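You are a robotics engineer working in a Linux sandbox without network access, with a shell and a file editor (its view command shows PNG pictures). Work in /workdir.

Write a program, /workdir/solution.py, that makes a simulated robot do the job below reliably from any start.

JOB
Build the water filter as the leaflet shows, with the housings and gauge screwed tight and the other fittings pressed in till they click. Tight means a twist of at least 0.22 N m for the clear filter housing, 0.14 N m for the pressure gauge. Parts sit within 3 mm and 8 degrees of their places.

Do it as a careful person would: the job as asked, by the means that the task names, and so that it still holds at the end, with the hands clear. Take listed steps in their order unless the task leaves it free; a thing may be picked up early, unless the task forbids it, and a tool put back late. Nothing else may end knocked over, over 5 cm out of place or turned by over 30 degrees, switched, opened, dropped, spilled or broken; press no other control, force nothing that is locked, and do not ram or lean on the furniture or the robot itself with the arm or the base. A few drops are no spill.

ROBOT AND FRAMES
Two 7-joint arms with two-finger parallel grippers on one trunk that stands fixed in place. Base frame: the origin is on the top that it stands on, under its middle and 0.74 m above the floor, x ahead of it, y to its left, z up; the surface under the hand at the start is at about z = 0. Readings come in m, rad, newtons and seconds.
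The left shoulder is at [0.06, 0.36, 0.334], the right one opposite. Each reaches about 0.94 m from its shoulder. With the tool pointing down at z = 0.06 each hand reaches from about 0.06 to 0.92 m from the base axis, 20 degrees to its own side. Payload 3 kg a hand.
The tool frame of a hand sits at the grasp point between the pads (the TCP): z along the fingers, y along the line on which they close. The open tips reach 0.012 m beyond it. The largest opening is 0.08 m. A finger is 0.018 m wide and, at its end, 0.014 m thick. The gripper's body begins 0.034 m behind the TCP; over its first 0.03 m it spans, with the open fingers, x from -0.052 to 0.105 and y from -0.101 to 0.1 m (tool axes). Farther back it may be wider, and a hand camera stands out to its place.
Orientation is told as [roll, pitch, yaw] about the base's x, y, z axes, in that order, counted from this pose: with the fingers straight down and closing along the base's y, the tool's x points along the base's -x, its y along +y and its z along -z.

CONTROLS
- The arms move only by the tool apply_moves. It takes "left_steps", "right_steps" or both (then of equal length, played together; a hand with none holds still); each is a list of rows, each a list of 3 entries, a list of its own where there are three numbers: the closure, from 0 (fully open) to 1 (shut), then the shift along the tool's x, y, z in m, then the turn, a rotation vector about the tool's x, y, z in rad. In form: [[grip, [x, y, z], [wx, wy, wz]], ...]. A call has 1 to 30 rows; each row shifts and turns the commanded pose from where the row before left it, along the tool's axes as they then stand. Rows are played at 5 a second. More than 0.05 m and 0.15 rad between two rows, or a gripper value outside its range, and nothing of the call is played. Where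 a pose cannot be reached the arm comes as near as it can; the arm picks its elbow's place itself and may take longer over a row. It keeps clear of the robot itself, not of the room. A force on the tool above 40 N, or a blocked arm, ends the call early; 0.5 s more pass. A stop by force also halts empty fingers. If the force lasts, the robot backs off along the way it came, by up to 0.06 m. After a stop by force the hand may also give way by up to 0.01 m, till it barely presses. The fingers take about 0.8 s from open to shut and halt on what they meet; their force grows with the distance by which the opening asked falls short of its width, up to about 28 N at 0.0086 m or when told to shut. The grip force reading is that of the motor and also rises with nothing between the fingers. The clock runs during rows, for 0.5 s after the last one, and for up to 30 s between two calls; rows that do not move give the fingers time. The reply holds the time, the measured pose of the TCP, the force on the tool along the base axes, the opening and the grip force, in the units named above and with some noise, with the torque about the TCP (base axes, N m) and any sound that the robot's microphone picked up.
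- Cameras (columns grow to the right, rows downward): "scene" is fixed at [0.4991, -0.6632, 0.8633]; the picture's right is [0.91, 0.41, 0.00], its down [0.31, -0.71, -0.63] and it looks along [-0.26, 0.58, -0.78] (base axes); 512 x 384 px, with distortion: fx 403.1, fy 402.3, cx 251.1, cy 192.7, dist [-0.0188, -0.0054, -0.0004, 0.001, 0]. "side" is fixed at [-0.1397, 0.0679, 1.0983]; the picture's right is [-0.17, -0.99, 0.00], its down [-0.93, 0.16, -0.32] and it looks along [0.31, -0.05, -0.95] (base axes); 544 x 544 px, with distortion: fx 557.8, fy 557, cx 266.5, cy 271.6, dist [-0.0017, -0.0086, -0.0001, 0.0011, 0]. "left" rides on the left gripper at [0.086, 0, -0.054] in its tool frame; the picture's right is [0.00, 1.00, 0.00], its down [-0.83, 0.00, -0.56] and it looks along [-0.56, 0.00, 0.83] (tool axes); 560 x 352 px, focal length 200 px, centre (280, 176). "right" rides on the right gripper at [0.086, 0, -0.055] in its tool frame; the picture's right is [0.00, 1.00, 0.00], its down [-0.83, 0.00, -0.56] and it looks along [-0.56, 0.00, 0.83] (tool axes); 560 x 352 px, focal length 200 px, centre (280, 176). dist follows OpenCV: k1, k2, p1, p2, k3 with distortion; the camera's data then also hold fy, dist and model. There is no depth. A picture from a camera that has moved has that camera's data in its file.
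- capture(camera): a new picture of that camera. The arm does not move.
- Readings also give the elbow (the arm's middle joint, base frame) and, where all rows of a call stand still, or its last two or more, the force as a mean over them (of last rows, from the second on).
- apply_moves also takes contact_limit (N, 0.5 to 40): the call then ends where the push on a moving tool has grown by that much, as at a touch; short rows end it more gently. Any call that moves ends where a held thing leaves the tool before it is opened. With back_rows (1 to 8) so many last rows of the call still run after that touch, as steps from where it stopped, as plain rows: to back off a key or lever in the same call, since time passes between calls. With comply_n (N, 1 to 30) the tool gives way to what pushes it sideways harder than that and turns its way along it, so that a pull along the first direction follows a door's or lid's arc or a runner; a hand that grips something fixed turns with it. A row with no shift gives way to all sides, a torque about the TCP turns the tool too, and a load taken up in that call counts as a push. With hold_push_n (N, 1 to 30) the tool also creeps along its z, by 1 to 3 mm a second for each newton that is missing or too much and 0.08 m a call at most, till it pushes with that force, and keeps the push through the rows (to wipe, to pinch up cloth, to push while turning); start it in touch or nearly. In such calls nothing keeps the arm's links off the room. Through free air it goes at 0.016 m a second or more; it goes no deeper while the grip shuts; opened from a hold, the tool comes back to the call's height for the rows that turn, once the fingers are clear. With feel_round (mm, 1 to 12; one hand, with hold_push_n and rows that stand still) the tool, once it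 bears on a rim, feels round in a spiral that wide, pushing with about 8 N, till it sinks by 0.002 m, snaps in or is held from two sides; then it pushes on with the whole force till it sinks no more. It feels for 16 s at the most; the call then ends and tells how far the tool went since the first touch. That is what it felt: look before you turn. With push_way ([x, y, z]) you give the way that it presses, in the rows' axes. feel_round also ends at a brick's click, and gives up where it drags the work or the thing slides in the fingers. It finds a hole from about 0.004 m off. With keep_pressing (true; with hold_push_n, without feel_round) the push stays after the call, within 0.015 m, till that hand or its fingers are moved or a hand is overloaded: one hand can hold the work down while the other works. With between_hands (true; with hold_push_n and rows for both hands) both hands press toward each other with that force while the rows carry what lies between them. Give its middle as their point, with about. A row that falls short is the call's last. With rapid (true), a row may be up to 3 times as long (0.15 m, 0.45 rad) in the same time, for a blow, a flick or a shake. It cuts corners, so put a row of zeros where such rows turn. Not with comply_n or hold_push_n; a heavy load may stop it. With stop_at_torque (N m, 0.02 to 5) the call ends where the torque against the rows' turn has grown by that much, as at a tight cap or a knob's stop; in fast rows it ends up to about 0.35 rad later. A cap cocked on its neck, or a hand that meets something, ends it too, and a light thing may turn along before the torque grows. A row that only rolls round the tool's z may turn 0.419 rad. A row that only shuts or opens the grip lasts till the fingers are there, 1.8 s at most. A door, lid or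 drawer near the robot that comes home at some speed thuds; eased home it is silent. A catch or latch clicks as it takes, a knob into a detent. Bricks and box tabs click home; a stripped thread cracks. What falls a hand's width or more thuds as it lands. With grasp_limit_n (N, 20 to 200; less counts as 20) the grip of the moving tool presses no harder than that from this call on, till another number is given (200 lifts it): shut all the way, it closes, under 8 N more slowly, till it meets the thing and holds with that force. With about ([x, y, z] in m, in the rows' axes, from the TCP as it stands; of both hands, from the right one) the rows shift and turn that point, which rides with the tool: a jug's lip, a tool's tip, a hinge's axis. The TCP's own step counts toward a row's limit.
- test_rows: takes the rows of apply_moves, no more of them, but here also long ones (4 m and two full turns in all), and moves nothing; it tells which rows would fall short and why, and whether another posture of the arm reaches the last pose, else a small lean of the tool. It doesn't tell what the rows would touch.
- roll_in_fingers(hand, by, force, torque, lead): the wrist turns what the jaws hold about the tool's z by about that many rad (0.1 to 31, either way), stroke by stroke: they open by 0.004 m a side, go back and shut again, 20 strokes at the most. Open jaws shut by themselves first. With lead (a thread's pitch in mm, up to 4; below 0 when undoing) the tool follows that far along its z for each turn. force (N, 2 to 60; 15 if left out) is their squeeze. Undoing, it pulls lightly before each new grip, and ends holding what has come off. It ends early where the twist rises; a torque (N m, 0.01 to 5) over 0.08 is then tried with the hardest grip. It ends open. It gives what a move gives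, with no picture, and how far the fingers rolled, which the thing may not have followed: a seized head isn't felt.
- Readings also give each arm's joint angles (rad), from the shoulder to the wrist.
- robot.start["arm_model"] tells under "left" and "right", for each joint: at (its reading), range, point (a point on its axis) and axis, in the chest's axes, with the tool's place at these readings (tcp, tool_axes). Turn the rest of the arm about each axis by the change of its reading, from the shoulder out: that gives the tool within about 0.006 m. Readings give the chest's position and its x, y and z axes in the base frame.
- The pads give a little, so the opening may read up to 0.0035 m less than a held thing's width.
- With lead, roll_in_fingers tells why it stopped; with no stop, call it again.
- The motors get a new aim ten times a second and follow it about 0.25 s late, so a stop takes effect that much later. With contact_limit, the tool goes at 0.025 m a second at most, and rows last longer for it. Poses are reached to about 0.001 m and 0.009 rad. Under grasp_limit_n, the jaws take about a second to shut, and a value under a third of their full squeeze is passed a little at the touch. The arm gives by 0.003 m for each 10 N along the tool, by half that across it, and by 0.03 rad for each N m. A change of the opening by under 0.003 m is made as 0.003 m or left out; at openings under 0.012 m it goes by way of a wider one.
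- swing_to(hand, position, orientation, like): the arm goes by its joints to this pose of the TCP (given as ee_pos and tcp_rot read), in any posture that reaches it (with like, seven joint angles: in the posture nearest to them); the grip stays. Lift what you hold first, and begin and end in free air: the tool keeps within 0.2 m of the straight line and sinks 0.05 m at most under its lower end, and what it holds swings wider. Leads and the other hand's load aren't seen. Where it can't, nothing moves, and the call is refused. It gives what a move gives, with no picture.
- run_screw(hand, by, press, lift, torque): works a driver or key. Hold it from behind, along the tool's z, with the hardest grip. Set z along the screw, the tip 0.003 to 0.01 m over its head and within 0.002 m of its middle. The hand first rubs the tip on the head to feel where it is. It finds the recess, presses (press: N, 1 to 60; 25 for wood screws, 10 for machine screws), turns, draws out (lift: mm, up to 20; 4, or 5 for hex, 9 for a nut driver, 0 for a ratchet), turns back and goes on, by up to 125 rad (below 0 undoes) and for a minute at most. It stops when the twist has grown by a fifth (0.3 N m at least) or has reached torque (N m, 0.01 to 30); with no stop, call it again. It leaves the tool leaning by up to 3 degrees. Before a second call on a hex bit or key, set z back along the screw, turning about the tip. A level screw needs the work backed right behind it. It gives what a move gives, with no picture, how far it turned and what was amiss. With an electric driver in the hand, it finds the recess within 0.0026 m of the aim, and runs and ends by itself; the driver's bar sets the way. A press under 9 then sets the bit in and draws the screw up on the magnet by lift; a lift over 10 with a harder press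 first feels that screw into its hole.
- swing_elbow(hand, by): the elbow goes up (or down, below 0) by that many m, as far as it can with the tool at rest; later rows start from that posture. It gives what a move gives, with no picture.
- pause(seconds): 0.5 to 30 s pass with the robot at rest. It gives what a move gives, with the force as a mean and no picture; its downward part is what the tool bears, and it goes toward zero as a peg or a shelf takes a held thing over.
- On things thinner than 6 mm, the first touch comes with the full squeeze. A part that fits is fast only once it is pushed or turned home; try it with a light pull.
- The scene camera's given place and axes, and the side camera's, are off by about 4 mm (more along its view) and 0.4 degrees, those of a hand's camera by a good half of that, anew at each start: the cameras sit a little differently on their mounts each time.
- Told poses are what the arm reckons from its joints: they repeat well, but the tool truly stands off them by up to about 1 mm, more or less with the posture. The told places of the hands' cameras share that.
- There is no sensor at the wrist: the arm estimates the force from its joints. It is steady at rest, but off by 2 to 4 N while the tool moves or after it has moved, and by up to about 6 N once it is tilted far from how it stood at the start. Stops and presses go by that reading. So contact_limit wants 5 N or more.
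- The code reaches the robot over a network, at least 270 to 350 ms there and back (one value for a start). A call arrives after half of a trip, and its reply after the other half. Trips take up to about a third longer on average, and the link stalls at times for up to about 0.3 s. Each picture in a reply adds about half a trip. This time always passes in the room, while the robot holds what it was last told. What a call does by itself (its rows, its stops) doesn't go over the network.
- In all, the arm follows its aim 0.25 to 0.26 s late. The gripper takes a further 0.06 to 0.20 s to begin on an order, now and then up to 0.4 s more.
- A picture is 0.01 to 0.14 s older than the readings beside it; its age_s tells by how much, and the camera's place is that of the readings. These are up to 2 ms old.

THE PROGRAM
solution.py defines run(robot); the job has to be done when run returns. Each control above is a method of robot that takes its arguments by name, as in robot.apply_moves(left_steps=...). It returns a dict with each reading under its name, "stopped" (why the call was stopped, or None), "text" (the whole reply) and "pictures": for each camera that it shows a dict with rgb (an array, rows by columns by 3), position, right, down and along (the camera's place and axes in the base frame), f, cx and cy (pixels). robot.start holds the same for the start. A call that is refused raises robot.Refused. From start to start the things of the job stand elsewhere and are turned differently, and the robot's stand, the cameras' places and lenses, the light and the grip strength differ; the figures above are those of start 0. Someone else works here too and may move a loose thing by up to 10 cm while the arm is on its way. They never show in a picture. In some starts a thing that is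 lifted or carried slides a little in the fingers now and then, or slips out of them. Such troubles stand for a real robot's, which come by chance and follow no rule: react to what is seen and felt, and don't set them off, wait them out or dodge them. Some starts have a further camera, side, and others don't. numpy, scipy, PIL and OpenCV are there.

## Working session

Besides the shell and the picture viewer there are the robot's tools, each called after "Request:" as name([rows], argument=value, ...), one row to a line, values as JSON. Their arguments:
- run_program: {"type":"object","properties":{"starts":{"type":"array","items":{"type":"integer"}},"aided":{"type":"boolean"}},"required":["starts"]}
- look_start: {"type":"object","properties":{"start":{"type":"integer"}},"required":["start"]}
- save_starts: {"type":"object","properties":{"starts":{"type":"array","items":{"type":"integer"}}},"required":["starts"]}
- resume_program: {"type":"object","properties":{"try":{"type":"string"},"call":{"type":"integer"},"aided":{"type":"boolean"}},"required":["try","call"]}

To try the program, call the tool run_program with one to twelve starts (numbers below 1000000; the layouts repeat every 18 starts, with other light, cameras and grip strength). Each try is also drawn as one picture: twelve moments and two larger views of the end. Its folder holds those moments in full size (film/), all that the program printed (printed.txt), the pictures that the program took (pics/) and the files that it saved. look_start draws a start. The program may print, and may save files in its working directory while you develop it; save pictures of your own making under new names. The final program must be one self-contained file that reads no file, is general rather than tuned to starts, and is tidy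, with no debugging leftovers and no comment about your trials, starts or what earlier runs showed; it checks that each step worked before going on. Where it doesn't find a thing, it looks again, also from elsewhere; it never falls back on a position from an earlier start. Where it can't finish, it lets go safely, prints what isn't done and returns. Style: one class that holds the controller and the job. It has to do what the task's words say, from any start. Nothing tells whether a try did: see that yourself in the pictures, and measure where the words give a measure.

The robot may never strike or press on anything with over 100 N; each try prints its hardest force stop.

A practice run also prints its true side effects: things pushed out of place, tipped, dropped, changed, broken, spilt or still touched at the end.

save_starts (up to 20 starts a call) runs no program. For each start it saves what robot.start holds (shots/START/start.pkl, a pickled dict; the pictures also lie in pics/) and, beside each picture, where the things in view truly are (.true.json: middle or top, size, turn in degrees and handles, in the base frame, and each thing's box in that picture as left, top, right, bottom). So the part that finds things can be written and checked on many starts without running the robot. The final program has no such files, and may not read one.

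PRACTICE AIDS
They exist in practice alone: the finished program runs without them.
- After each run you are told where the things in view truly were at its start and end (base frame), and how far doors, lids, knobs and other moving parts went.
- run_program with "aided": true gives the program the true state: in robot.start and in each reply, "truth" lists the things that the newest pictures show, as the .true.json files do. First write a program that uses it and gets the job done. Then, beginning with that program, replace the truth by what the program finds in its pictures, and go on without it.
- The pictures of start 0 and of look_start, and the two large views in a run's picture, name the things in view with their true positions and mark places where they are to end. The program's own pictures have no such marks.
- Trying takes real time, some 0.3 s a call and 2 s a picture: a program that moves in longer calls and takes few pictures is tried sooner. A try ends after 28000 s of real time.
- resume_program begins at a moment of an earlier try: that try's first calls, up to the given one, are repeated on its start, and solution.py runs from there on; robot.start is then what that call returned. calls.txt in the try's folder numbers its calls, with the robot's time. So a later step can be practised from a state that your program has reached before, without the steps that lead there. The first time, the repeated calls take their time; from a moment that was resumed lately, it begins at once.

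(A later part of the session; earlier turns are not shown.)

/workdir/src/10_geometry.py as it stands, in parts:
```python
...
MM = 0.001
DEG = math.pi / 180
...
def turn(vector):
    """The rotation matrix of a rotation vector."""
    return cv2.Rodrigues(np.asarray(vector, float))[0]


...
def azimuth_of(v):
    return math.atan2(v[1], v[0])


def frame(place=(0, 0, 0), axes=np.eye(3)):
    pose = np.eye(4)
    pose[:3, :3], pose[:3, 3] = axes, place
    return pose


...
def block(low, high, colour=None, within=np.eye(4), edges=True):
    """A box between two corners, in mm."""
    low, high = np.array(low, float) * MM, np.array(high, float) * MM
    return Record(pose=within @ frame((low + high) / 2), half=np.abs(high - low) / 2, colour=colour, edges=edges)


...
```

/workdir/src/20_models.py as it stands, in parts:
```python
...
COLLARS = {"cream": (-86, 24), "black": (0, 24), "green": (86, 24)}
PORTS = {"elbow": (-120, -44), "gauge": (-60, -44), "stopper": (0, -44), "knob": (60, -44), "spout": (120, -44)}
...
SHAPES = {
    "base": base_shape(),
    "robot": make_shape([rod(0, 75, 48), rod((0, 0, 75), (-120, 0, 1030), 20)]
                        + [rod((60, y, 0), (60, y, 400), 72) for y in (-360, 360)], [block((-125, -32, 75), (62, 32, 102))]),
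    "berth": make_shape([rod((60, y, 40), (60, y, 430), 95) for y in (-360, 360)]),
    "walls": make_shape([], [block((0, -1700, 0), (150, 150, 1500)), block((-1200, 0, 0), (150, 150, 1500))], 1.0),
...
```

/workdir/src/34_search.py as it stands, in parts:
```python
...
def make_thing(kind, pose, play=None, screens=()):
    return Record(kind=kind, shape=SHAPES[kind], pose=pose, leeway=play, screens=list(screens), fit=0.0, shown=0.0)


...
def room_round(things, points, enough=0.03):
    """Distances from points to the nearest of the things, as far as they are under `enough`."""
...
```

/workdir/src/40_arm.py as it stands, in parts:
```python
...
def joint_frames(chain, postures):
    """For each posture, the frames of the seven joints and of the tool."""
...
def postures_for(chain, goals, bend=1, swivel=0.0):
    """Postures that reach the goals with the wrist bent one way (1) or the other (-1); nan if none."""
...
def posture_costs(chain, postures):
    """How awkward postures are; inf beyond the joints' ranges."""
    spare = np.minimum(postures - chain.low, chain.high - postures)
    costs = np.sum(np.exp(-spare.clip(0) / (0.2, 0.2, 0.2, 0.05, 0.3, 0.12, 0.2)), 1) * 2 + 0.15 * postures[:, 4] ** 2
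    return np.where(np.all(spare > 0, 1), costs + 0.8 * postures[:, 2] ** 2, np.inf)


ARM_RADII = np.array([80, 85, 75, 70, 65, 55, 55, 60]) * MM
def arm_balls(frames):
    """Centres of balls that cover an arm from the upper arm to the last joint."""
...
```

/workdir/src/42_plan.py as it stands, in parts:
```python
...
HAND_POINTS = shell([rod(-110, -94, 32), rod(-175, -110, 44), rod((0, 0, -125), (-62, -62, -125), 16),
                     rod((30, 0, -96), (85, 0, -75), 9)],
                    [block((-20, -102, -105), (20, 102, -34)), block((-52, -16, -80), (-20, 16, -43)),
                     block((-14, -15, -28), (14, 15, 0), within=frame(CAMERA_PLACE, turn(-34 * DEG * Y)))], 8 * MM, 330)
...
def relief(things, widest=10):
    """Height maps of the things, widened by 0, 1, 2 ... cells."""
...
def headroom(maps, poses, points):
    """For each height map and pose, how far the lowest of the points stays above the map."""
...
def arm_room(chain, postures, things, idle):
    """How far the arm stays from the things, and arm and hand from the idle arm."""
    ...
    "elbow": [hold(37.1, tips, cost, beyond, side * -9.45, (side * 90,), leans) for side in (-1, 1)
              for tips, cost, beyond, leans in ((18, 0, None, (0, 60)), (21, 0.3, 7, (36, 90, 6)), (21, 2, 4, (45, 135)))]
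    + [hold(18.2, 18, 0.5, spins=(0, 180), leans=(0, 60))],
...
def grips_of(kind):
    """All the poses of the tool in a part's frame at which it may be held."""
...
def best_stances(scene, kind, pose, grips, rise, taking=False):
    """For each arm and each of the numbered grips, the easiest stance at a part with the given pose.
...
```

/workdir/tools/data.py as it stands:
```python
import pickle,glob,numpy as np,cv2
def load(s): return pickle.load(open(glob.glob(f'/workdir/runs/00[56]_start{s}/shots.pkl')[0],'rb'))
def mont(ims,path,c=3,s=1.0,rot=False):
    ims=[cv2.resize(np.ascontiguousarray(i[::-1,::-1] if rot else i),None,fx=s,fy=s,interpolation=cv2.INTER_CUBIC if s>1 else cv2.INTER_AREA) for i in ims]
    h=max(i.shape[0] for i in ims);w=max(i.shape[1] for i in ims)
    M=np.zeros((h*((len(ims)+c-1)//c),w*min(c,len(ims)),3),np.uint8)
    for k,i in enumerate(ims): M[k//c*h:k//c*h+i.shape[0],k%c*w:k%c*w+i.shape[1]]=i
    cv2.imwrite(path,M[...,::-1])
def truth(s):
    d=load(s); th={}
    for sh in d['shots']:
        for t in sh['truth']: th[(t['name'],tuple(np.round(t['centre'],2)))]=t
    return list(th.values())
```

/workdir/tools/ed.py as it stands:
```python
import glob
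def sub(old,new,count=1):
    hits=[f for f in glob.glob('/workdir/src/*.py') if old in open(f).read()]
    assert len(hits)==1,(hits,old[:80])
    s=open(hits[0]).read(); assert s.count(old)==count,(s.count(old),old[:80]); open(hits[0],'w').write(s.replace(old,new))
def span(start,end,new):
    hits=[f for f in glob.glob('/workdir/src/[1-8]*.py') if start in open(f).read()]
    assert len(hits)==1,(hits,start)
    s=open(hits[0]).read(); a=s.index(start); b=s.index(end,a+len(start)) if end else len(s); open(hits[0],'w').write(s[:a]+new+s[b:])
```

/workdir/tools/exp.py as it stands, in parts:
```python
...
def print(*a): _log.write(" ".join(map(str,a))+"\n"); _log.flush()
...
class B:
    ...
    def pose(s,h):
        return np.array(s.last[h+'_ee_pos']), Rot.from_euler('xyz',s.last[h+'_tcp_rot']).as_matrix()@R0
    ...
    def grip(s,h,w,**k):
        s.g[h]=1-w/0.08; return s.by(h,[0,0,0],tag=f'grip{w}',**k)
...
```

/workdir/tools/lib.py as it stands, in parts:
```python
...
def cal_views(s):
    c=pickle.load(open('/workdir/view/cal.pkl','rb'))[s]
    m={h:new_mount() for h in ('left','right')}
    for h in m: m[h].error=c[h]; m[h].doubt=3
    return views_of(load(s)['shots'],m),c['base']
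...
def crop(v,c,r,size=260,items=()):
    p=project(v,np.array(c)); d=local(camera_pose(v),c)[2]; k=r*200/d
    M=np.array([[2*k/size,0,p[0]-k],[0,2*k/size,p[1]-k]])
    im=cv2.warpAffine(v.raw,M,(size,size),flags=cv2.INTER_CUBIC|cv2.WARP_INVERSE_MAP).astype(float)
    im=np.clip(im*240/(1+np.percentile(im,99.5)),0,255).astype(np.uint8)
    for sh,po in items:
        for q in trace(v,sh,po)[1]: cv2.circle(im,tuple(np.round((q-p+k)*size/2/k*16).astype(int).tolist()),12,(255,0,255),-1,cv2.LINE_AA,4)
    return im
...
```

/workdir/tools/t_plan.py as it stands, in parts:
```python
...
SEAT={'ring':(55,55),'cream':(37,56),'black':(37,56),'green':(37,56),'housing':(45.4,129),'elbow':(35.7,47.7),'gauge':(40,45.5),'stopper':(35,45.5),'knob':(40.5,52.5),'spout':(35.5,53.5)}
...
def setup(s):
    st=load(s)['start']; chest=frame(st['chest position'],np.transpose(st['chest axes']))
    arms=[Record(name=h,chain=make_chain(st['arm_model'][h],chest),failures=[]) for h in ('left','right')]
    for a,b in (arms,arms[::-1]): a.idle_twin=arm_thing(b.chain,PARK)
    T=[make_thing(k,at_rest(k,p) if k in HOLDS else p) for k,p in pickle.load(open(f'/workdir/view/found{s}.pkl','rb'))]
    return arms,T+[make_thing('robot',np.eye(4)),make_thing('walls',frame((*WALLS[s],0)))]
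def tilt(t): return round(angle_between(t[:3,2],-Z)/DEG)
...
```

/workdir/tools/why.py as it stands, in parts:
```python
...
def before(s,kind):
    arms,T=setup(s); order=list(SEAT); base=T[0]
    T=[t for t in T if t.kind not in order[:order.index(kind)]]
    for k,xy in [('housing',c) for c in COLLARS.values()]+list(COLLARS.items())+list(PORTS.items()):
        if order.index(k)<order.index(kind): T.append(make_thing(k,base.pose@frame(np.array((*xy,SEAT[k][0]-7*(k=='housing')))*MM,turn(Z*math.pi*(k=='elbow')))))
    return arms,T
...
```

View /tmp/p.png

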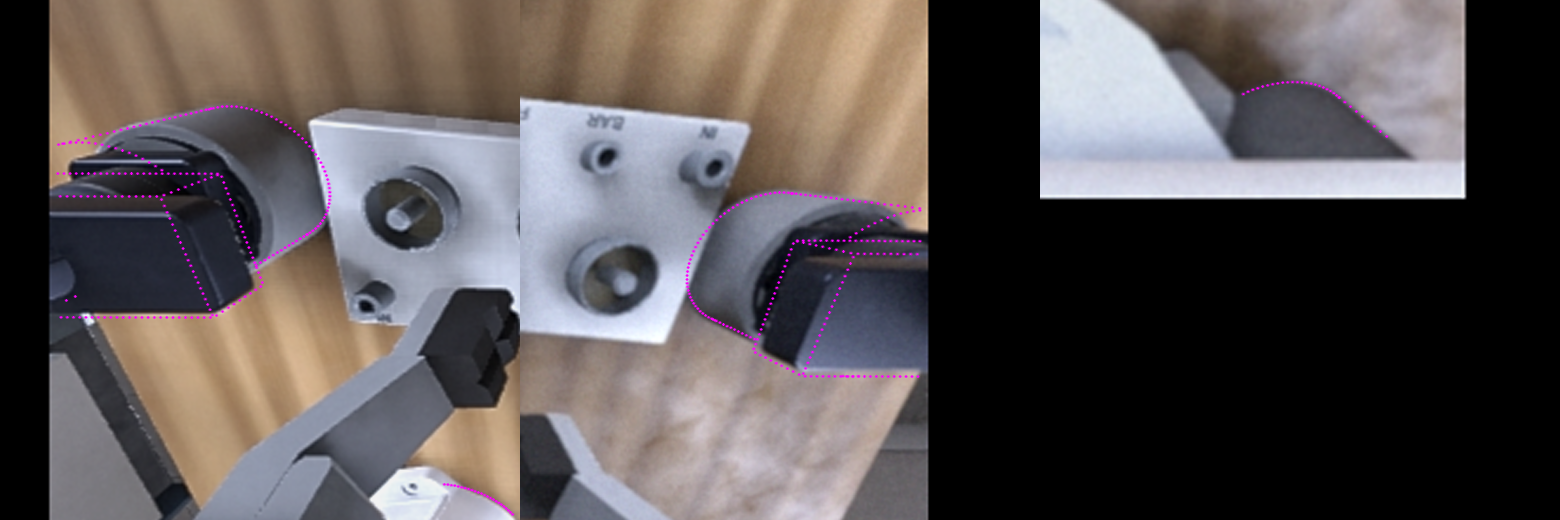

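```bash
cd /workdir/tools; export OMP_NUM_THREADS=1; cat > /tmp/a.py <<'E'
from why import *
for s in (0,4):
  arms,T=before(s,'elbow'); O=[t for t in T if t.kind!='elbow']
  seat=T[0].pose@frame(np.array((*PORTS['elbow'],35.7))*MM,turn(Z*math.pi))
  M={k:relief([t for t in O+[make_thing('berth',np.eye(4))] if t.kind==k],2) for k in ('robot','berth','housing')}
  for n,g in enumerate(grips_of('elbow')):
    t=(seat@g.pose)[None]
    if g.width>.03 and abs(azimuth_of(-t[0,:3,2])/DEG+93)<9 and g.cost<1.5:
      out=[]
      for a in arms:
        for st in ((1,0),(1,.7),(1,-.7),(-1,0)):
          q=postures_for(a.chain,t,*st)
          if np.isfinite(q).all():
            b=arm_balls(joint_frames(a.chain,q))[0]
            out.append(f"{a.name[0]}{st} pc{posture_costs(a.chain,q)[0]:.1f} post{((room_round(O,b,.13)-ARM_RADII)*1000).min():.0f} idle{((room_round([a.idle_twin],b,.13)-ARM_RADII)*1000).min():.0f}@{(room_round([a.idle_twin],b,.13)-ARM_RADII).argmin()} all{arm_room(a.chain,q,O,a.idle_twin)[0]*1000:.0f}")
      print(s,n,tilt(t[0]),'camup' if t[0,2,0]>0 else 'camdn',[round(headroom([m[2]],t,HAND_POINTS)[0,0]*1000) for m in M.values()],*out)
E
python < /tmp/a.py
```

```text
0 0 60 camdn [4, 4, 4] l(1, 0) pc0.4 post-16 idle-59@4 all-59 l(1, 0.7) pc0.6 post-16 idle-57@4 all-57 l(1, -0.7) pcinf post-54 idle-50@4 all-54 l(-1, 0) pc0.4 post-16 idle-59@4 all-59
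0 1 45 camdn [32, 32, 32] l(1, 0) pc0.4 post17 idle-37@7 all-37 l(1, 0.7) pc0.5 post17 idle-37@7 all-37 l(1, -0.7) pc2.3 post-88 idle-37@7 all-88 l(-1, 0) pc0.4 post17 idle-37@7 all-37
0 2 30 camdn [60, 60, 60] l(1, 0) pc0.4 post19 idle-22@7 all-22 l(1, 0.7) pc0.5 post20 idle-22@7 all-22 l(1, -0.7) pc2.2 post-49 idle-22@7 all-49 l(-1, 0) pc0.4 post19 idle-22@7 all-22
0 3 15 camdn [30, 87, 68] l(1, 0) pc0.4 post-29 idle27@7 all-29 l(1, 0.7) pc0.5 post-12 idle27@7 all-12 l(1, -0.7) pc2.4 post-26 idle27@7 all-26 l(-1, 0) pc0.4 post-29 idle27@7 all-29 r(1, -0.7) pc2.2 post-9 idle45@1 all-9
0 9 90 camdn [-48, -48, -48] l(1, 0) pc0.6 post-53 idle-81@4 all-81 l(1, 0.7) pc0.9 post-51 idle-79@4 all-79 l(-1, 0) pc0.6 post-53 idle-81@4 all-81
0 10 84 camdn [-38, -38, -38] l(1, 0) pc0.5 post-48 idle-76@7 all-76 l(1, 0.7) pc0.8 post-48 idle-76@7 all-76 l(-1, 0) pc0.5 post-48 idle-76@7 all-76
0 11 78 camdn [-28, -28, -28] l(1, 0) pc0.4 post-46 idle-74@7 all-74 l(1, 0.7) pc0.7 post-46 idle-74@7 all-74 l(-1, 0) pc0.4 post-46 idle-74@7 all-74
0 12 72 camdn [-17, -17, -17] l(1, 0) pc0.4 post-41 idle-69@7 all-69 l(1, 0.7) pc0.6 post-41 idle-69@7 all-69 l(-1, 0) pc0.4 post-41 idle-69@7 all-69
0 13 66 camdn [-5, -5, -5] l(1, 0) pc0.4 post-33 idle-61@7 all-61 l(1, 0.7) pc0.6 post-33 idle-62@4 all-62 l(1, -0.7) pcinf post-38 idle-61@7 all-61 l(-1, 0) pc0.4 post-33 idle-61@7 all-61
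0 14 60 camdn [7, 7, 7] l(1, 0) pc0.4 post-24 idle-67@4 all-67 l(1, 0.7) pc0.6 post-24 idle-64@4 all-64 l(1, -0.7) pcinf post-51 idle-53@4 all-53 l(-1, 0) pc0.4 post-24 idle-67@4 all-67
0 15 54 camdn [19, 19, 19] l(1, 0) pc0.4 post-12 idle-48@4 all-48 l(1, 0.7) pc0.5 post-12 idle-45@4 all-45 l(1, -0.7) pc2.5 post-66 idle-56@4 all-66 l(-1, 0) pc0.4 post-12 idle-48@4 all-48
0 16 48 camdn [30, 30, 30] l(1, 0) pc0.4 post1 idle-33@7 all-33 l(1, 0.7) pc0.5 post1 idle-33@7 all-33 l(1, -0.7) pc2.3 post-81 idle-36@4 all-81 l(-1, 0) pc0.4 post1 idle-33@7 all-33
0 17 42 camdn [41, 41, 41] l(1, 0) pc0.4 post17 idle-47@7 all-47 l(1, 0.7) pc0.5 post17 idle-47@7 all-47 l(1, -0.7) pc2.2 post-84 idle-47@7 all-84 l(-1, 0) pc0.4 post17 idle-47@7 all-47
0 18 36 camdn [52, 52, 52] l(1, 0) pc0.4 post28 idle-47@7 all-47 l(1, 0.7) pc0.5 post34 idle-47@7 all-47 l(1, -0.7) pc2.2 post-69 idle-47@7 all-69 l(-1, 0) pc0.4 post28 idle-47@7 all-47
0 48 15 camup [31, 95, 8] l(1, 0) pc0.0 post-29 idle27@7 all-29 l(1, 0.7) pc0.4 post-12 idle27@7 all-12 l(1, -0.7) pc0.6 post-26 idle27@7 all-26 l(-1, 0) pc0.0 post-29 idle27@7 all-29 r(1, 0.7) pc1.7 post45 idle45@1 all45 r(1, -0.7) pc2.2 post-9 idle45@1 all-9
0 49 30 camup [80, 80, 31] l(1, 0) pc0.0 post19 idle-22@7 all-22 l(1, 0.7) pc0.5 post20 idle-22@7 all-22 l(1, -0.7) pc0.6 post-49 idle-22@7 all-49 l(-1, 0) pc0.0 post19 idle-22@7 all-22
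0 50 45 camup [62, 62, 62] l(1, 0) pc0.0 post17 idle-37@7 all-37 l(1, 0.7) pc0.5 post17 idle-37@7 all-37 l(1, -0.7) pc0.6 post-88 idle-37@7 all-88 l(-1, 0) pc0.0 post17 idle-37@7 all-37
0 51 60 camup [44, 44, 44] l(1, 0) pc0.0 post-16 idle-59@4 all-59 l(1, 0.7) pc0.5 post-16 idle-56@4 all-56 l(1, -0.7) pc0.6 post-54 idle-50@4 all-54 l(-1, 0) pc0.0 post-16 idle-59@4 all-59
0 62 36 camup [76, 76, 76] l(1, 0) pc0.0 post28 idle-47@7 all-47 l(1, 0.7) pc0.5 post34 idle-47@7 all-47 l(1, -0.7) pc0.6 post-69 idle-47@7 all-69 l(-1, 0) pc0.0 post28 idle-47@7 all-47
0 63 42 camup [69, 69, 69] l(1, 0) pc0.0 post17 idle-47@7 all-47 l(1, 0.7) pc0.5 post17 idle-47@7 all-47 l(1, -0.7) pc0.6 post-84 idle-47@7 all-84 l(-1, 0) pc0.0 post17 idle-47@7 all-47
0 64 48 camup [62, 62, 62] l(1, 0) pc0.0 post1 idle-33@7 all-33 l(1, 0.7) pc0.5 post1 idle-33@7 all-33 l(1, -0.7) pc0.6 post-81 idle-36@4 all-81 l(-1, 0) pc0.0 post1 idle-33@7 all-33
0 65 54 camup [54, 54, 54] l(1, 0) pc0.0 post-12 idle-48@4 all-48 l(1, 0.7) pc0.5 post-12 idle-45@4 all-45 l(1, -0.7) pc0.6 post-66 idle-56@4 all-66 l(-1, 0) pc0.0 post-12 idle-48@4 all-48
0 66 60 camup [47, 47, 47] l(1, 0) pc0.0 post-24 idle-67@4 all-67 l(1, 0.7) pc0.5 post-24 idle-64@4 all-64 l(1, -0.7) pc0.6 post-51 idle-53@4 all-53 l(-1, 0) pc0.0 post-24 idle-67@4 all-67
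0 67 66 camup [40, 40, 40] l(1, 0) pc0.0 post-33 idle-61@7 all-61 l(1, 0.7) pc0.5 post-33 idle-62@4 all-62 l(1, -0.7) pc0.6 post-38 idle-61@7 all-61 l(-1, 0) pc0.0 post-33 idle-61@7 all-61
0 68 72 camup [33, 33, 33] l(1, 0) pc0.1 post-41 idle-69@7 all-69 l(1, 0.7) pc0.6 post-41 idle-69@7 all-69 l(1, -0.7) pc0.6 post-41 idle-69@7 all-69 l(-1, 0) pc0.1 post-41 idle-69@7 all-69
0 69 78 camup [22, 22, 22] l(1, 0) pc0.1 post-46 idle-74@7 all-74 l(1, 0.7) pc0.6 post-46 idle-74@7 all-74 l(1, -0.7) pc0.7 post-46 idle-74@7 all-74 l(-1, 0) pc0.1 post-46 idle-74@7 all-74
0 70 84 camup [7, 7, 7] l(1, 0) pc0.1 post-48 idle-76@7 all-76 l(1, 0.7) pc0.7 post-48 idle-76@7 all-76 l(1, -0.7) pc0.8 post-48 idle-76@7 all-76 l(-1, 0) pc0.1 post-48 idle-76@7 all-76
0 71 90 camup [-8, -8, -8] l(1, 0) pc0.2 post-53 idle-81@4 all-81 l(1, 0.7) pc0.9 post-51 idle-79@4 all-79 l(1, -0.7) pc0.9 post-49 idle-77@7 all-77 l(-1, 0) pc0.2 post-53 idle-81@4 all-81
4 0 60 camdn [-11, 4, 4] l(1, 0) pc0.4 post45 idle2@6 all2 l(1, 0.7) pc0.6 post45 idle15@7 all15 l(1, -0.7) pcinf post-50 idle-2@6 all-50 l(-1, 0) pc0.4 post45 idle2@6 all2 r(1, 0.7) pc6.1 post45 idle45@1 all45
4 1 45 camdn [-12, 32, 32] l(1, 0) pc0.4 post45 idle10@7 all10 l(1, 0.7) pc0.6 post45 idle10@7 all10 l(1, -0.7) pc2.4 post-28 idle10@7 all-28 l(-1, 0) pc0.4 post45 idle10@7 all10
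4 2 30 camdn [-8, 60, 60] l(1, 0) pc0.4 post24 idle45@1 all24 l(1, 0.7) pc0.6 post41 idle45@1 all41 l(1, -0.7) pc2.1 post14 idle45@1 all14 l(-1, 0) pc0.4 post24 idle45@1 all24 r(1, 0) pcinf post19 idle45@1 all19 r(1, -0.7) pc2.7 post22 idle45@1 all22
4 3 15 camdn [-6, 87, 68] l(1, 0) pc0.5 post14 idle45@1 all14 l(1, 0.7) pc0.6 post39 idle45@1 all39 l(1, -0.7) pc2.3 post-4 idle45@1 all-4 l(-1, 0) pc0.5 post14 idle45@1 all14 r(1, 0) pc2.1 post45 idle45@1 all45 r(1, 0.7) pc1.3 post45 idle45@1 all45 r(1, -0.7) pc0.9 post6 idle45@1 all6 r(-1, 0) pc1.9 post45 idle45@1 all45
4 9 90 camdn [-48, -48, -48] l(1, 0) pc0.5 post10 idle-15@6 all-15 l(1, 0.7) pc0.8 post10 idle-10@6 all-10 l(-1, 0) pc0.5 post10 idle-15@6 all-15 r(1, 0) pc3.7 post10 idle45@1 all6
4 10 84 camdn [-38, -38, -38] l(1, 0) pc0.5 post21 idle-7@6 all-7 l(1, 0.7) pc0.7 post23 idle-15@6 all-15 l(-1, 0) pc0.5 post21 idle-7@6 all-7 r(1, 0) pcinf post23 idle45@1 all23 r(1, -0.7) pcinf post8 idle45@1 all8
4 11 78 camdn [-28, -28, -28] l(1, 0) pc0.4 post28 idle-19@4 all-19 l(1, 0.7) pc0.6 post28 idle-28@6 all-28 l(-1, 0) pc0.4 post28 idle-19@4 all-19 r(1, 0) pcinf post28 idle45@1 all28
4 12 72 camdn [-17, -17, -17] l(1, 0) pc0.4 post33 idle-25@4 all-25 l(1, 0.7) pc0.6 post33 idle-22@6 all-22 l(-1, 0) pc0.4 post33 idle-25@4 all-25
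4 13 66 camdn [-5, -5, -5] l(1, 0) pc0.4 post39 idle-19@6 all-19 l(1, 0.7) pc0.6 post39 idle-7@4 all-7 l(-1, 0) pc0.4 post39 idle-19@6 all-19 r(1, 0) pcinf post39 idle45@1 all39
4 14 60 camdn [7, 7, 7] l(1, 0) pc0.4 post45 idle-6@6 all-6 l(1, 0.7) pc0.6 post45 idle8@4 all8 l(1, -0.7) pcinf post-48 idle-9@6 all-48 l(-1, 0) pc0.4 post45 idle-6@6 all-6 r(1, 0.7) pc6.5 post45 idle45@1 all45
4 15 54 camdn [2, 19, 19] l(1, 0) pc0.4 post45 idle-1@7 all-1 l(1, 0.7) pc0.6 post45 idle-1@7 all-1 l(1, -0.7) pcinf post-45 idle-4@6 all-45 l(-1, 0) pc0.4 post45 idle-1@7 all-1
4 16 48 camdn [0, 30, 30] l(1, 0) pc0.4 post45 idle-2@7 all-2 l(1, 0.7) pc0.6 post45 idle-2@7 all-2 l(1, -0.7) pc2.4 post-36 idle-2@7 all-36 l(-1, 0) pc0.4 post45 idle-2@7 all-2
4 17 42 camdn [0, 41, 41] l(1, 0) pc0.4 post45 idle7@7 all7 l(1, 0.7) pc0.6 post45 idle7@7 all7 l(1, -0.7) pc2.3 post-22 idle7@7 all-22 l(-1, 0) pc0.4 post45 idle7@7 all7 r(1, -0.7) pcinf post45 idle45@1 all45
4 18 36 camdn [2, 52, 52] l(1, 0) pc0.4 post39 idle23@7 all23 l(1, 0.7) pc0.6 post45 idle23@7 all23 l(1, -0.7) pc2.2 post-6 idle23@7 all-6 l(-1, 0) pc0.4 post39 idle23@7 all23 r(1, -0.7) pc3.5 post38 idle45@1 all38
4 48 15 camup [-6, 95, 8] l(1, 0) pc0.0 post14 idle45@1 all14 l(1, 0.7) pc0.5 post39 idle45@1 all39 l(1, -0.7) pc0.5 post-4 idle45@1 all-4 l(-1, 0) pc0.0 post14 idle45@1 all14 r(1, 0) pc2.5 post45 idle45@1 all45 r(1, 0.7) pc1.3 post45 idle45@1 all45 r(1, -0.7) pc1.0 post6 idle45@1 all6 r(-1, 0) pc2.2 post45 idle45@1 all45
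4 49 30 camup [-8, 80, 31] l(1, 0) pc0.0 post24 idle45@1 all24 l(1, 0.7) pc0.5 post41 idle45@1 all41 l(1, -0.7) pc0.5 post14 idle45@1 all14 l(-1, 0) pc0.0 post24 idle45@1 all24 r(1, 0) pcinf post19 idle45@1 all19 r(1, -0.7) pc2.7 post22 idle45@1 all22
4 50 45 camup [-11, 62, 62] l(1, 0) pc0.0 post45 idle10@7 all10 l(1, 0.7) pc0.5 post45 idle10@7 all10 l(1, -0.7) pc0.5 post-28 idle10@7 all-28 l(-1, 0) pc0.0 post45 idle10@7 all10
4 51 60 camup [-11, 44, 44] l(1, 0) pc0.0 post45 idle2@6 all2 l(1, 0.7) pc0.5 post45 idle15@7 all15 l(1, -0.7) pc0.5 post-50 idle-2@6 all-50 l(-1, 0) pc0.0 post45 idle2@6 all2 r(1, 0.7) pcinf post45 idle45@1 all45
4 62 36 camup [2, 76, 76] l(1, 0) pc0.0 post39 idle23@7 all23 l(1, 0.7) pc0.5 post45 idle23@7 all23 l(1, -0.7) pc0.5 post-6 idle23@7 all-6 l(-1, 0) pc0.0 post39 idle23@7 all23 r(1, -0.7) pc3.5 post37 idle45@1 all37
4 63 42 camup [0, 69, 69] l(1, 0) pc0.0 post45 idle7@7 all7 l(1, 0.7) pc0.5 post45 idle7@7 all7 l(1, -0.7) pc0.5 post-22 idle7@7 all-22 l(-1, 0) pc0.0 post45 idle7@7 all7 r(1, -0.7) pcinf post45 idle45@1 all45
4 64 48 camup [1, 62, 62] l(1, 0) pc0.0 post45 idle-2@7 all-2 l(1, 0.7) pc0.5 post45 idle-2@7 all-2 l(1, -0.7) pc0.5 post-36 idle-2@7 all-36 l(-1, 0) pc0.0 post45 idle-2@7 all-2
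4 65 54 camup [2, 54, 54] l(1, 0) pc0.0 post45 idle-1@7 all-1 l(1, 0.7) pc0.5 post45 idle-1@7 all-1 l(1, -0.7) pc0.5 post-45 idle-4@6 all-45 l(-1, 0) pc0.0 post45 idle-1@7 all-1
4 66 60 camup [47, 47, 47] l(1, 0) pc0.0 post45 idle-6@6 all-6 l(1, 0.7) pc0.5 post45 idle8@4 all8 l(1, -0.7) pc0.5 post-48 idle-9@6 all-48 l(-1, 0) pc0.0 post45 idle-6@6 all-6 r(1, 0.7) pc5.0 post45 idle45@1 all45
4 67 66 camup [40, 40, 40] l(1, 0) pc0.0 post39 idle-19@6 all-19 l(1, 0.7) pc0.5 post39 idle-7@4 all-7 l(1, -0.7) pc0.5 post-45 idle-24@4 all-45 l(-1, 0) pc0.0 post39 idle-19@6 all-19 r(1, 0) pcinf post39 idle45@1 all39 r(1, 0.7) pc4.2 post39 idle45@1 all39
4 68 72 camup [33, 33, 33] l(1, 0) pc0.0 post33 idle-25@4 all-25 l(1, 0.7) pc0.5 post33 idle-22@6 all-22 l(1, -0.7) pc0.6 post-39 idle-28@4 all-39 l(-1, 0) pc0.0 post33 idle-25@4 all-25 r(1, 0.7) pc3.2 post33 idle45@1 all33
4 69 78 camup [22, 22, 22] l(1, 0) pc0.0 post28 idle-20@4 all-20 l(1, 0.7) pc0.6 post28 idle-28@6 all-28 l(1, -0.7) pc0.6 post-37 idle-16@4 all-37 l(-1, 0) pc0.0 post28 idle-20@4 all-20 r(1, 0.7) pc2.3 post28 idle45@1 all28
4 70 84 camup [7, 7, 7] l(1, 0) pc0.1 post21 idle-7@6 all-7 l(1, 0.7) pc0.6 post23 idle-15@6 all-15 l(1, -0.7) pc0.6 post-44 idle-15@4 all-44 l(-1, 0) pc0.1 post21 idle-7@6 all-7 r(1, 0) pcinf post23 idle45@1 all23 r(1, 0.7) pc1.7 post13 idle45@1 all13 r(1, -0.7) pcinf post8 idle45@1 all8
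4 71 90 camup [-8, -8, -8] l(1, 0) pc0.1 post10 idle-15@6 all-15 l(1, 0.7) pc0.7 post10 idle-10@6 all-10 l(1, -0.7) pc0.7 post-50 idle-23@4 all-50 l(-1, 0) pc0.1 post10 idle-15@6 all-15 r(1, 0) pc2.6 post10 idle45@1 all6 r(1, 0.7) pc1.5 post-4 idle45@1 all-4
```

```bash
cd /workdir/tools; export OMP_NUM_THREADS=1; cat > seatmap.py <<'E'
"""seatmap.py kind yaws: best put cost at the seat over base positions"""
from t_plan import *
arms,T=setup(0)
if len(sys.argv)<2:
    for s in range(18):
        b=setup(s)[1][0].pose; print(s,(b[:2,3]*1000).round(),round(azimuth_of(b[:3,0])/DEG),end=' | ')
    sys.exit()
kind=sys.argv[1]; order=list(SEAT)
if len(sys.argv)>3: exec(sys.argv[3])
for yaw in eval(sys.argv[2]):
    print('yaw',yaw,'rows x=.21..33, cols y=+.08..-.08')
    for x in (.21,.24,.27,.30,.33):
        line=''
        for y in (.08,.04,0,-.04,-.08):
            B=frame((x,y,0),turn(yaw*DEG*Z)); O=[make_thing('base',B),make_thing('robot',np.eye(4))]
            for k,xy in [('housing',c) for c in COLLARS.values()]+list(PORTS.items()):
                if order.index(k)<order.index(kind): O.append(make_thing(k,B@frame(np.array((*xy,SEAT[k][0]-7*(k=='housing')))*MM,turn(Z*math.pi*(k=='elbow')))))
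            sc=Record(arms=arms,things=O,maps=relief(O+[make_thing('berth',np.eye(4))]),thorough=True)
            f=best_stances(sc,kind,B@frame(np.array((*PORTS[kind],SEAT[kind][0]))*MM,turn(Z*math.pi*(kind=='elbow'))),dict(enumerate(grips_of(kind))),.052)
            b=min(f.values(),key=lambda s:s.cost+s.grip.cost,default=None)
            line+=f"{b.arm.name[0]}{tilt(b.tool):2d}={b.cost+b.grip.cost:4.1f}  " if b else '   X      '
        print(line,flush=True)
E
python seatmap.py; echo; time python seatmap.py elbow "[-20,-5,10,25]"
```

```text
0 [212. -34.] -5 | 1 [325. 104.] -4 | 2 [337.  46.] 11 | 3 [286.  71.] -81 | 4 [273.  30.] -2 | 5 [285.  -1.] 14 | 6 [244.  75.] -6 | 7 [361. -82.] -91 | 8 [335.  11.] 166 | 9 [249.  -3.] 180 | 10 [288. -78.] -154 | 11 [343. -57.] 159 | 12 [323.  -4.] -176 | 13 [320. 118.] 160 | 14 [324. -14.] -159 | 15 [305. -53.] 9 | 16 [382. 109.] 93 | 17 [328.  41.] -28 | 
yaw -20 rows x=.21..33, cols y=+.08..-.08
r15= 5.5     X         X         X         X      
r15= 4.3  r15= 5.2     X         X      l15= 8.9  
l30= 0.8  l15= 3.2  r15= 8.4     X      l15= 7.6  
l30= 0.6  r15= 2.0  r15= 8.0  r15= 8.0  l15= 3.1  
l30= 0.6  l30= 0.6  l30= 0.6  l30= 0.6  l15= 3.0  
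yaw -5 rows x=.21..33, cols y=+.08..-.08
   X         X         X         X      l15= 4.5  
r15= 5.4     X         X      l15= 3.1  l15= 4.5  
r15= 4.4     X         X      l15= 2.4  r15= 4.4  
r30= 4.2  r30= 4.5  l30= 4.5  l15= 2.4  l15= 3.4  
l30= 1.3  l30= 1.3  l30= 1.4  l15= 2.5  l45= 2.7  
yaw 10 rows x=.21..33, cols y=+.08..-.08
   X         X      l15= 3.6  r15= 4.9  l 0= 8.3  
   X      l36= 3.3  l15= 2.4  l15= 3.2  l15= 4.4  
r84= 8.8  l36= 2.2  l15= 2.1  l15= 2.7  l15= 4.4  
l30= 1.3  l30= 1.3  l30= 2.0  l15= 2.5  l15= 3.8  
l30= 1.3  l30= 1.3  l30= 1.6  l15= 2.3  l15= 3.8  
yaw 25 rows x=.21..33, cols y=+.08..-.08
l36= 1.9  l30= 1.7  l15= 2.2  l 0= 7.6  l15= 4.7  
l30= 0.5  l30= 1.5  l15= 2.0  l15= 4.1  l15= 4.0  
l30= 0.5  l30= 1.4  l15= 1.9  l15= 3.9  l15= 3.8  
l30= 0.5  l30= 1.3  l30= 1.8  l15= 3.0  l15= 3.8  
l30= 0.5  l30= 1.3  l30= 1.4  l30= 1.2  l15= 3.1  
real	0m32.856s
user	0m20.898s
sys	0m1.764s
```

```bash
cd /workdir/tools; export OMP_NUM_THREADS=1; (python seatmap.py elbow "[-35,-20,-5,10]" "HOLDS['elbow']+=[hold(37.1,26,1,None,s*-9.45,(s*90,),(10,45,5)) for s in (-1,1)]" > /tmp/o1 &  python seatmap.py spout "[160,175,190,205]" >/tmp/o2; wait); paste /tmp/o1 /tmp/o2
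cat > /tmp/a.py <<'E'
from lib import *
ims=[]
for s in (0,4,9):
  W,B=cal_views(s)
  for i in (1,7): ims.append(crop(W[i],(.04,0,.09),.075,450,[(SHAPES['robot'],np.eye(4))]))
mont(ims[:6],'/tmp/p.png',3)
E
python < /tmp/a.py
```

```text
yaw -35 rows x=.21..33, cols y=+.08..-.08	yaw 160 rows x=.21..33, cols y=+.08..-.08
r15= 3.1  r15= 4.9  r10= 9.6     X         X      	l30= 3.4  l30= 1.3  l30= 1.1  r30= 1.1  l30= 1.0  
r25= 2.4  r15= 4.0  r10= 4.5  r15=12.7  r10=11.5  	l30= 2.4  l30= 1.2  l30= 1.0  l30= 1.0  l30= 1.0  
l30= 1.5  l25= 1.7  l15= 2.1  r15= 8.0  r10= 4.6  	l30= 1.6  l30= 1.1  l30= 1.0  l30= 1.0  l30= 1.0  
l30= 1.2  l30= 0.6  l30= 0.8  l15= 3.1  l15= 3.2  	l30= 1.2  l30= 1.0  l30= 1.0  l30= 1.0  l30= 1.0  
l30= 1.0  l30= 0.6  l30= 0.6  l30= 0.6  l30= 0.6  	l30= 1.1  l30= 1.0  l30= 1.0  l30= 1.0  l30= 1.0  
yaw -20 rows x=.21..33, cols y=+.08..-.08	yaw 175 rows x=.21..33, cols y=+.08..-.08
r15= 5.5  r10= 9.3     X         X      r20= 4.4  	r30= 1.5  l30= 1.2  r30= 1.0  r30= 1.0  l30= 1.0  
r15= 4.3  r15= 5.2     X         X      l20= 3.7  	r30= 1.4  l30= 1.1  l30= 1.0  l30= 1.0  l30= 1.0  
l30= 0.8  l15= 3.2  r10= 5.0  r10= 8.7  l15= 2.6  	r30= 1.3  l30= 1.1  l30= 1.0  l30= 1.0  l30= 1.0  
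l30= 0.6  r15= 2.0  r10= 4.5  r10= 4.6  l15= 2.1  	l30= 1.1  l30= 1.0  l30= 1.0  l30= 1.0  l30= 1.0  
l30= 0.6  l30= 0.6  l30= 0.6  l30= 0.6  l15= 2.0  	l30= 1.1  l30= 1.0  l30= 1.0  l30= 1.0  l30= 1.0  
yaw -5 rows x=.21..33, cols y=+.08..-.08	yaw 190 rows x=.21..33, cols y=+.08..-.08
   X         X         X      l10= 9.7  l15= 4.5  	r30= 1.2  l30= 1.1  r30= 1.1  l30= 1.1  l30= 1.1  
r15= 5.4     X         X      l20= 2.9  l15= 4.5  	r30= 1.2  l30= 1.1  r30= 1.0  r30= 1.0  r30= 1.0  
r15= 4.4  r10= 5.1  l30= 4.6  l15= 2.3  r15= 4.4  	l30= 1.2  l30= 1.1  r30= 1.0  r30= 1.0  r30= 1.0  
r30= 4.2  r30= 4.5  l10= 4.0  l15= 2.0  l15= 3.1  	l30= 1.1  r30= 1.0  r30= 1.0  r30= 1.0  r30= 1.0  
l30= 1.3  l30= 1.3  l30= 1.4  l25= 1.8  l15= 2.7  	l30= 1.0  r30= 1.0  r30= 1.0  r30= 1.0  r30= 1.0  
yaw 10 rows x=.21..33, cols y=+.08..-.08	yaw 205 rows x=.21..33, cols y=+.08..-.08
   X         X      l25= 2.6  r15= 4.9  l 0= 8.3  	r30= 1.2  l30= 1.1  l30= 1.1  l30= 1.1  l30= 1.5  
   X      l30= 2.1  l25= 2.1  l15= 3.2  l15= 4.4  	r30= 1.1  r30= 1.0  l30= 1.1  l30= 1.1  r30= 1.1  
l10= 8.1  l30= 1.5  l25= 1.8  l15= 2.7  l15= 4.4  	l30= 1.1  r30= 1.0  r30= 1.0  r30= 1.0  r30= 1.0  
l30= 1.3  l30= 1.3  l25= 1.6  l15= 2.4  l15= 3.8  	l30= 1.1  r30= 1.0  r30= 1.0  r30= 1.0  r30= 1.0  
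l30= 1.3  l30= 1.3  l25= 1.5  l15= 2.2  l15= 3.8  	l30= 1.1  r30= 1.0  r30= 1.0  r30= 1.0  r30= 1.0  
```

View /tmp/p.png

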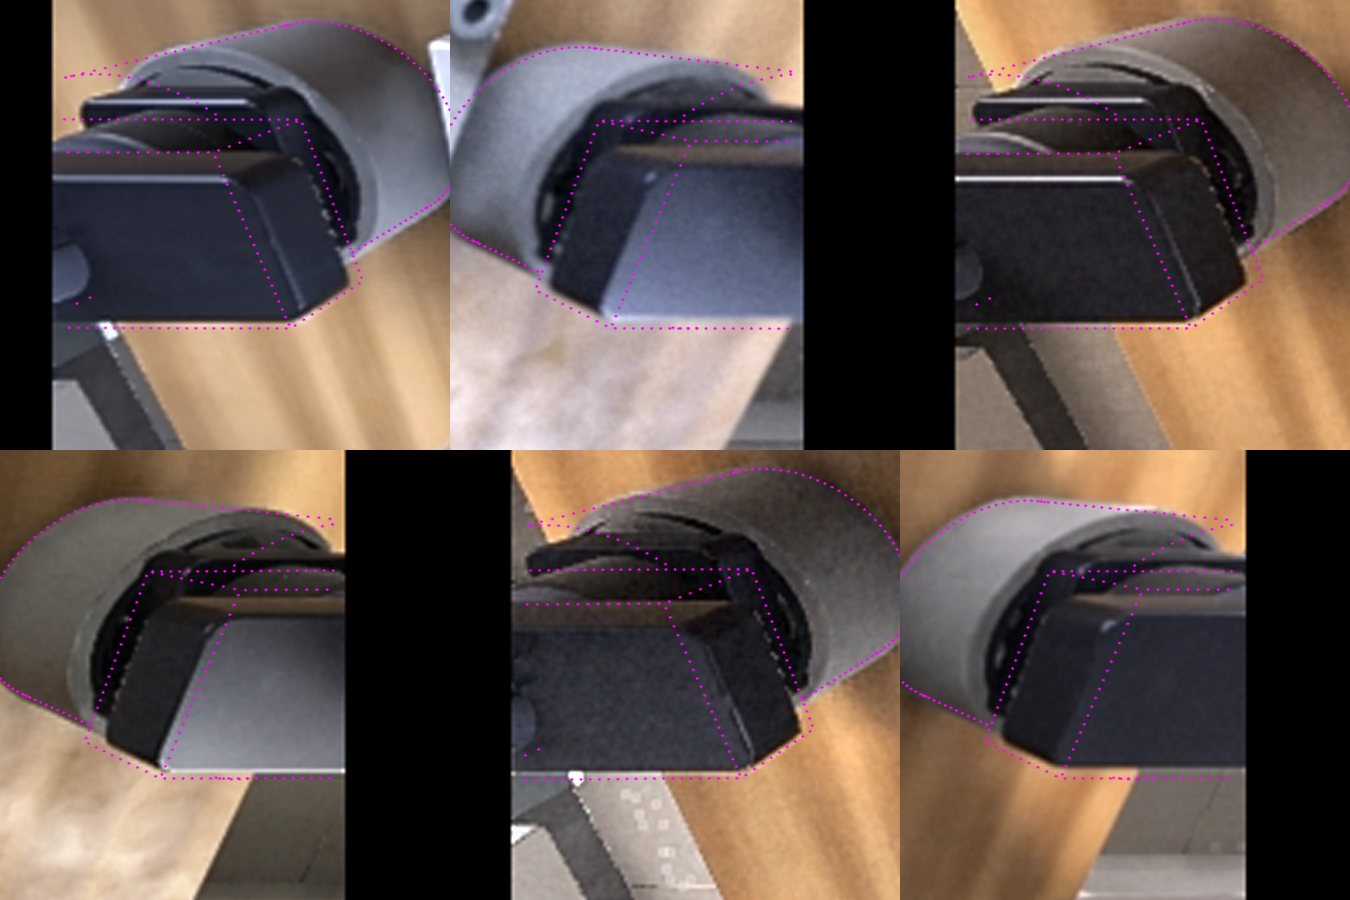

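```bash
cd /workdir/tools; export OMP_NUM_THREADS=1; cat > /tmp/a.py <<'E'
from ed import *
sub('''for y in (-360, 360)], [block((-125, -32, 75), (62, 32, 102))]),''','''for y in (-360, 360)],
                        [block((-125, -31, 75), (62, 31, 98))]),''')
sub('''              for tips, cost, beyond, leans in ((18, 0, None, (0, 60)), (21, 0.3, 7, (36, 90, 6)), (21, 2, 4, (45, 135)))]''',
'''              for tips, cost, beyond, leans in ((18, 0, None, (0, 60)), (26, 1, None, (10, 30, 5)),
                                                (21, 0.3, 7, (36, 90, 6)), (21, 2, 4, (45, 135)))]''')
E
python < /tmp/a.py; python why.py "[14]" elbow 6;  python why.py "[5]" housing 6 "lambda t: abs(t.pose[2,2])<.5 and abs(t.pose[1,2])>.7"
```

```text
layout 14
elbow at [496.68 289.33  10.89] up [ 0.11 -0.98 -0.14] foot 0.0
     50 w37 7 143 0.0 [39.2 29.  -3.  -3.   4.8] [0.9 1.4]
     50 w37 7 143 0.0 [39.2 29.  -3.  -3.   4.8] [0.9 1.4]
     94 w37 7 143 -0.0 [39.2 29.  -3.  -3.   4.8] [0.1 1.8]
     136 w48 25 6 0.07 [30.3 23.6 -3.7 -3.4 -0.7] [0.1 inf]
     202 w48 25 6 -0.07 [14.6 13.7 -3.7 -3.4 -0.7] [0.1 inf]
     51 w37 22 144 0.0 [29.1 22.6 -3.7 -3.7  4. ] [0.9 inf]
     93 w37 22 144 -0.0 [15.1 22.2 -3.7 -3.7  4. ] [0.8 inf]
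elbow at [429.6   72.91  55.2 ] up [0. 0. 1.] foot 35.7
     9 w37 30 111 0.0 [57.7 38.3 15.1 27.7 61.7] [0.8 inf]
     9 w37 30 111 0.0 [57.7 38.3 15.1 27.7 61.7] [0.8 inf]
     71 w37 30 111 0.0 [32.2 33.4 15.1 27.7 61.7] [0.8 0.1]
     11 w37 20 111 0.0 [59.4 31.5 14.8 27.7 61.7] [0.4 inf]
     69 w37 20 111 0.0 [20.5 32.1 14.8 27.7 61.7] [0.7 0.1]
     12 w37 15 111 0.0 [59.6 31.7 14.6 27.7 61.7] [0.2 inf]
     13 w37 10 111 0.0 [59.4 31.5 14.4 27.7 61.7] [0.1 1.9]
layout 5
housing at [526.19 114.1   27.73] up [ 0.13 -0.99 -0.01] foot 0.0
     57 w55 41 132 -0.5 [ 2.6  1.7  4.2  1.1 -1.8] [1.6 0.2]
     57 w55 41 132 -0.5 [ 2.6  1.7  4.2  1.1 -1.8] [1.6 0.2]
     47 w55 33 153 0.5 [ 3.7  7.1  3.8  0.7 -2.2] [2.3 0.5]
     56 w55 33 153 -0.5 [ 8.   7.1  3.8  0.7 -2.2] [2.2 0.3]
     49 w55 34 -150 0.5 [ 7.4  5.6  3.7  0.7 -2.3] [0.5 1.4]
     54 w55 34 -150 -0.5 [ 7.4  5.6  3.7  0.7 -2.3] [0.6 1.4]
     60 w55 41 132 0.5 [ 0.1 -2.5  3.8  1.  -2.2] [2.3 0.5]
```

```bash
cd /workdir/tools; export OMP_NUM_THREADS=1; sed -n 1,125p ../src/10_geometry.py; cat ed.py
```

```text
import functools
import itertools
import math
from types import SimpleNamespace as Record

import cv2
import numpy as np
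from scipy.spatial.transform import Rotation

MM = 0.001
DEG = math.pi / 180
X, Y, Z = np.eye(3)
DOWN = np.diag([-1.0, 1.0, -1.0])
CORNERS = np.array(list(itertools.product((-1, 1), repeat=3)))


# ------------------------------------------------------------------ poses

def unit(v):
    return np.asarray(v, float) / (np.linalg.norm(v) + 1e-12)


def length(v):
    return float(np.linalg.norm(v))


def wrap(angle):
    return (angle + math.pi) % (2 * math.pi) - math.pi


def turn(vector):
    """The rotation matrix of a rotation vector."""
    return cv2.Rodrigues(np.asarray(vector, float))[0]


def turn_vector(matrix):
    return Rotation.from_matrix(matrix[:3, :3]).as_rotvec()


def turn_onto(a, b):
    """The shortest rotation that takes direction a to direction b."""
    axis = np.cross(a, b)
    if length(axis) < 1e-9:
        axis = 1e-9 * np.cross(a, Y if abs(a[1]) < 0.9 else X)
    return turn(unit(axis) * math.atan2(length(axis), np.dot(a, b)))


def angle_between(a, b):
    return math.atan2(length(np.cross(a, b)), np.dot(a, b))


def level(azimuth):
    return np.array([math.cos(azimuth), math.sin(azimuth), 0.0])


def azimuth_of(v):
    return math.atan2(v[1], v[0])


def frame(place=(0, 0, 0), axes=np.eye(3)):
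    pose = np.eye(4)
    pose[:3, :3], pose[:3, 3] = axes, place
    return pose


def inverse(pose):
    return frame(-pose[:3, 3] @ pose[:3, :3], pose[:3, :3].T)


def carry(pose, points):
    """Points given in a frame, told in the frame's parent."""
    return np.asarray(points) @ pose[:3, :3].T + pose[:3, 3]


def local(pose, points):
    return (np.asarray(points) - pose[:3, 3]) @ pose[:3, :3]


def shifted(pose, by):
    return frame(pose[:3, 3] + by, pose[:3, :3])


def turned(pose, rotation, about):
    return frame(about + rotation @ (pose[:3, 3] - about), rotation @ pose[:3, :3])


def pose_gap(a, b):
    """Distance and angle between two poses."""
    cosine = (np.sum(a[:3, :3] * b[:3, :3]) - 1) / 2
    return length(a[:3, 3] - b[:3, 3]), math.acos(min(1.0, max(-1.0, cosine)))


def halfway(a, b):
    return frame((a[:3, 3] + b[:3, 3]) / 2, a[:3, :3] @ turn(turn_vector(a[:3, :3].T @ b[:3, :3]) / 2))


def between(a, b, step=0.045, angle=0.135):
    """Evenly spaced poses from a (left out) to b."""
    shift, spin = b[:3, 3] - a[:3, 3], turn_vector(a[:3, :3].T @ b[:3, :3])
    count = max(1, math.ceil(length(shift) / step - 1e-6), math.ceil(length(spin) / angle - 1e-6))
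    return [frame(a[:3, 3] + shift * k / count, a[:3, :3] @ turn(spin * k / count)) for k in range(1, count + 1)]


def helix(start, axis, angle, sink, pace):
    """Poses that turn about an upright axis as they sink, by `pace` radians at most from one to the next."""
    shares = np.linspace(0, 1, 2 + int(abs(angle) / pace))[1:]
    return [shifted(turned(start, turn(share * angle * Z), axis), -share * sink * Z) for share in shares]


# ----------------------------------------------------------------- shapes

def rod(start, end, radius, colour=None, bore=0.0, rims="SEse"):
    """A cylinder or tube, sizes in mm. A single number stands for a point on the z axis.

    `rims` names the rims that show as edges: the outer Start and End, the inner start and end.
    """
    start, end = (np.array(p if np.ndim(p) else (0, 0, p), float) * MM for p in (start, end))
    return Record(pose=frame(start, turn_onto(Z, unit(end - start))), height=length(end - start),
                  radius=radius * MM, bore=bore * MM, colour=colour, rims=rims)


def pipe(points, radius, colour):
    return [rod(a, b, radius, colour, rims="") for a, b in zip(points, points[1:])]


import glob
def sub(old,new,count=1):
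    hits=[f for f in glob.glob('/workdir/src/*.py') if old in open(f).read()]
    assert len(hits)==1,(hits,old[:80])
    s=open(hits[0]).read(); assert s.count(old)==count,(s.count(old),old[:80]); open(hits[0],'w').write(s.replace(old,new))
def span(start,end,new):
    hits=[f for f in glob.glob('/workdir/src/[1-8]*.py') if start in open(f).read()]
    assert len(hits)==1,(hits,start)
    s=open(hits[0]).read(); a=s.index(start); b=s.index(end,a+len(start)) if end else len(s); open(hits[0],'w').write(s[:a]+new+s[b:])
```

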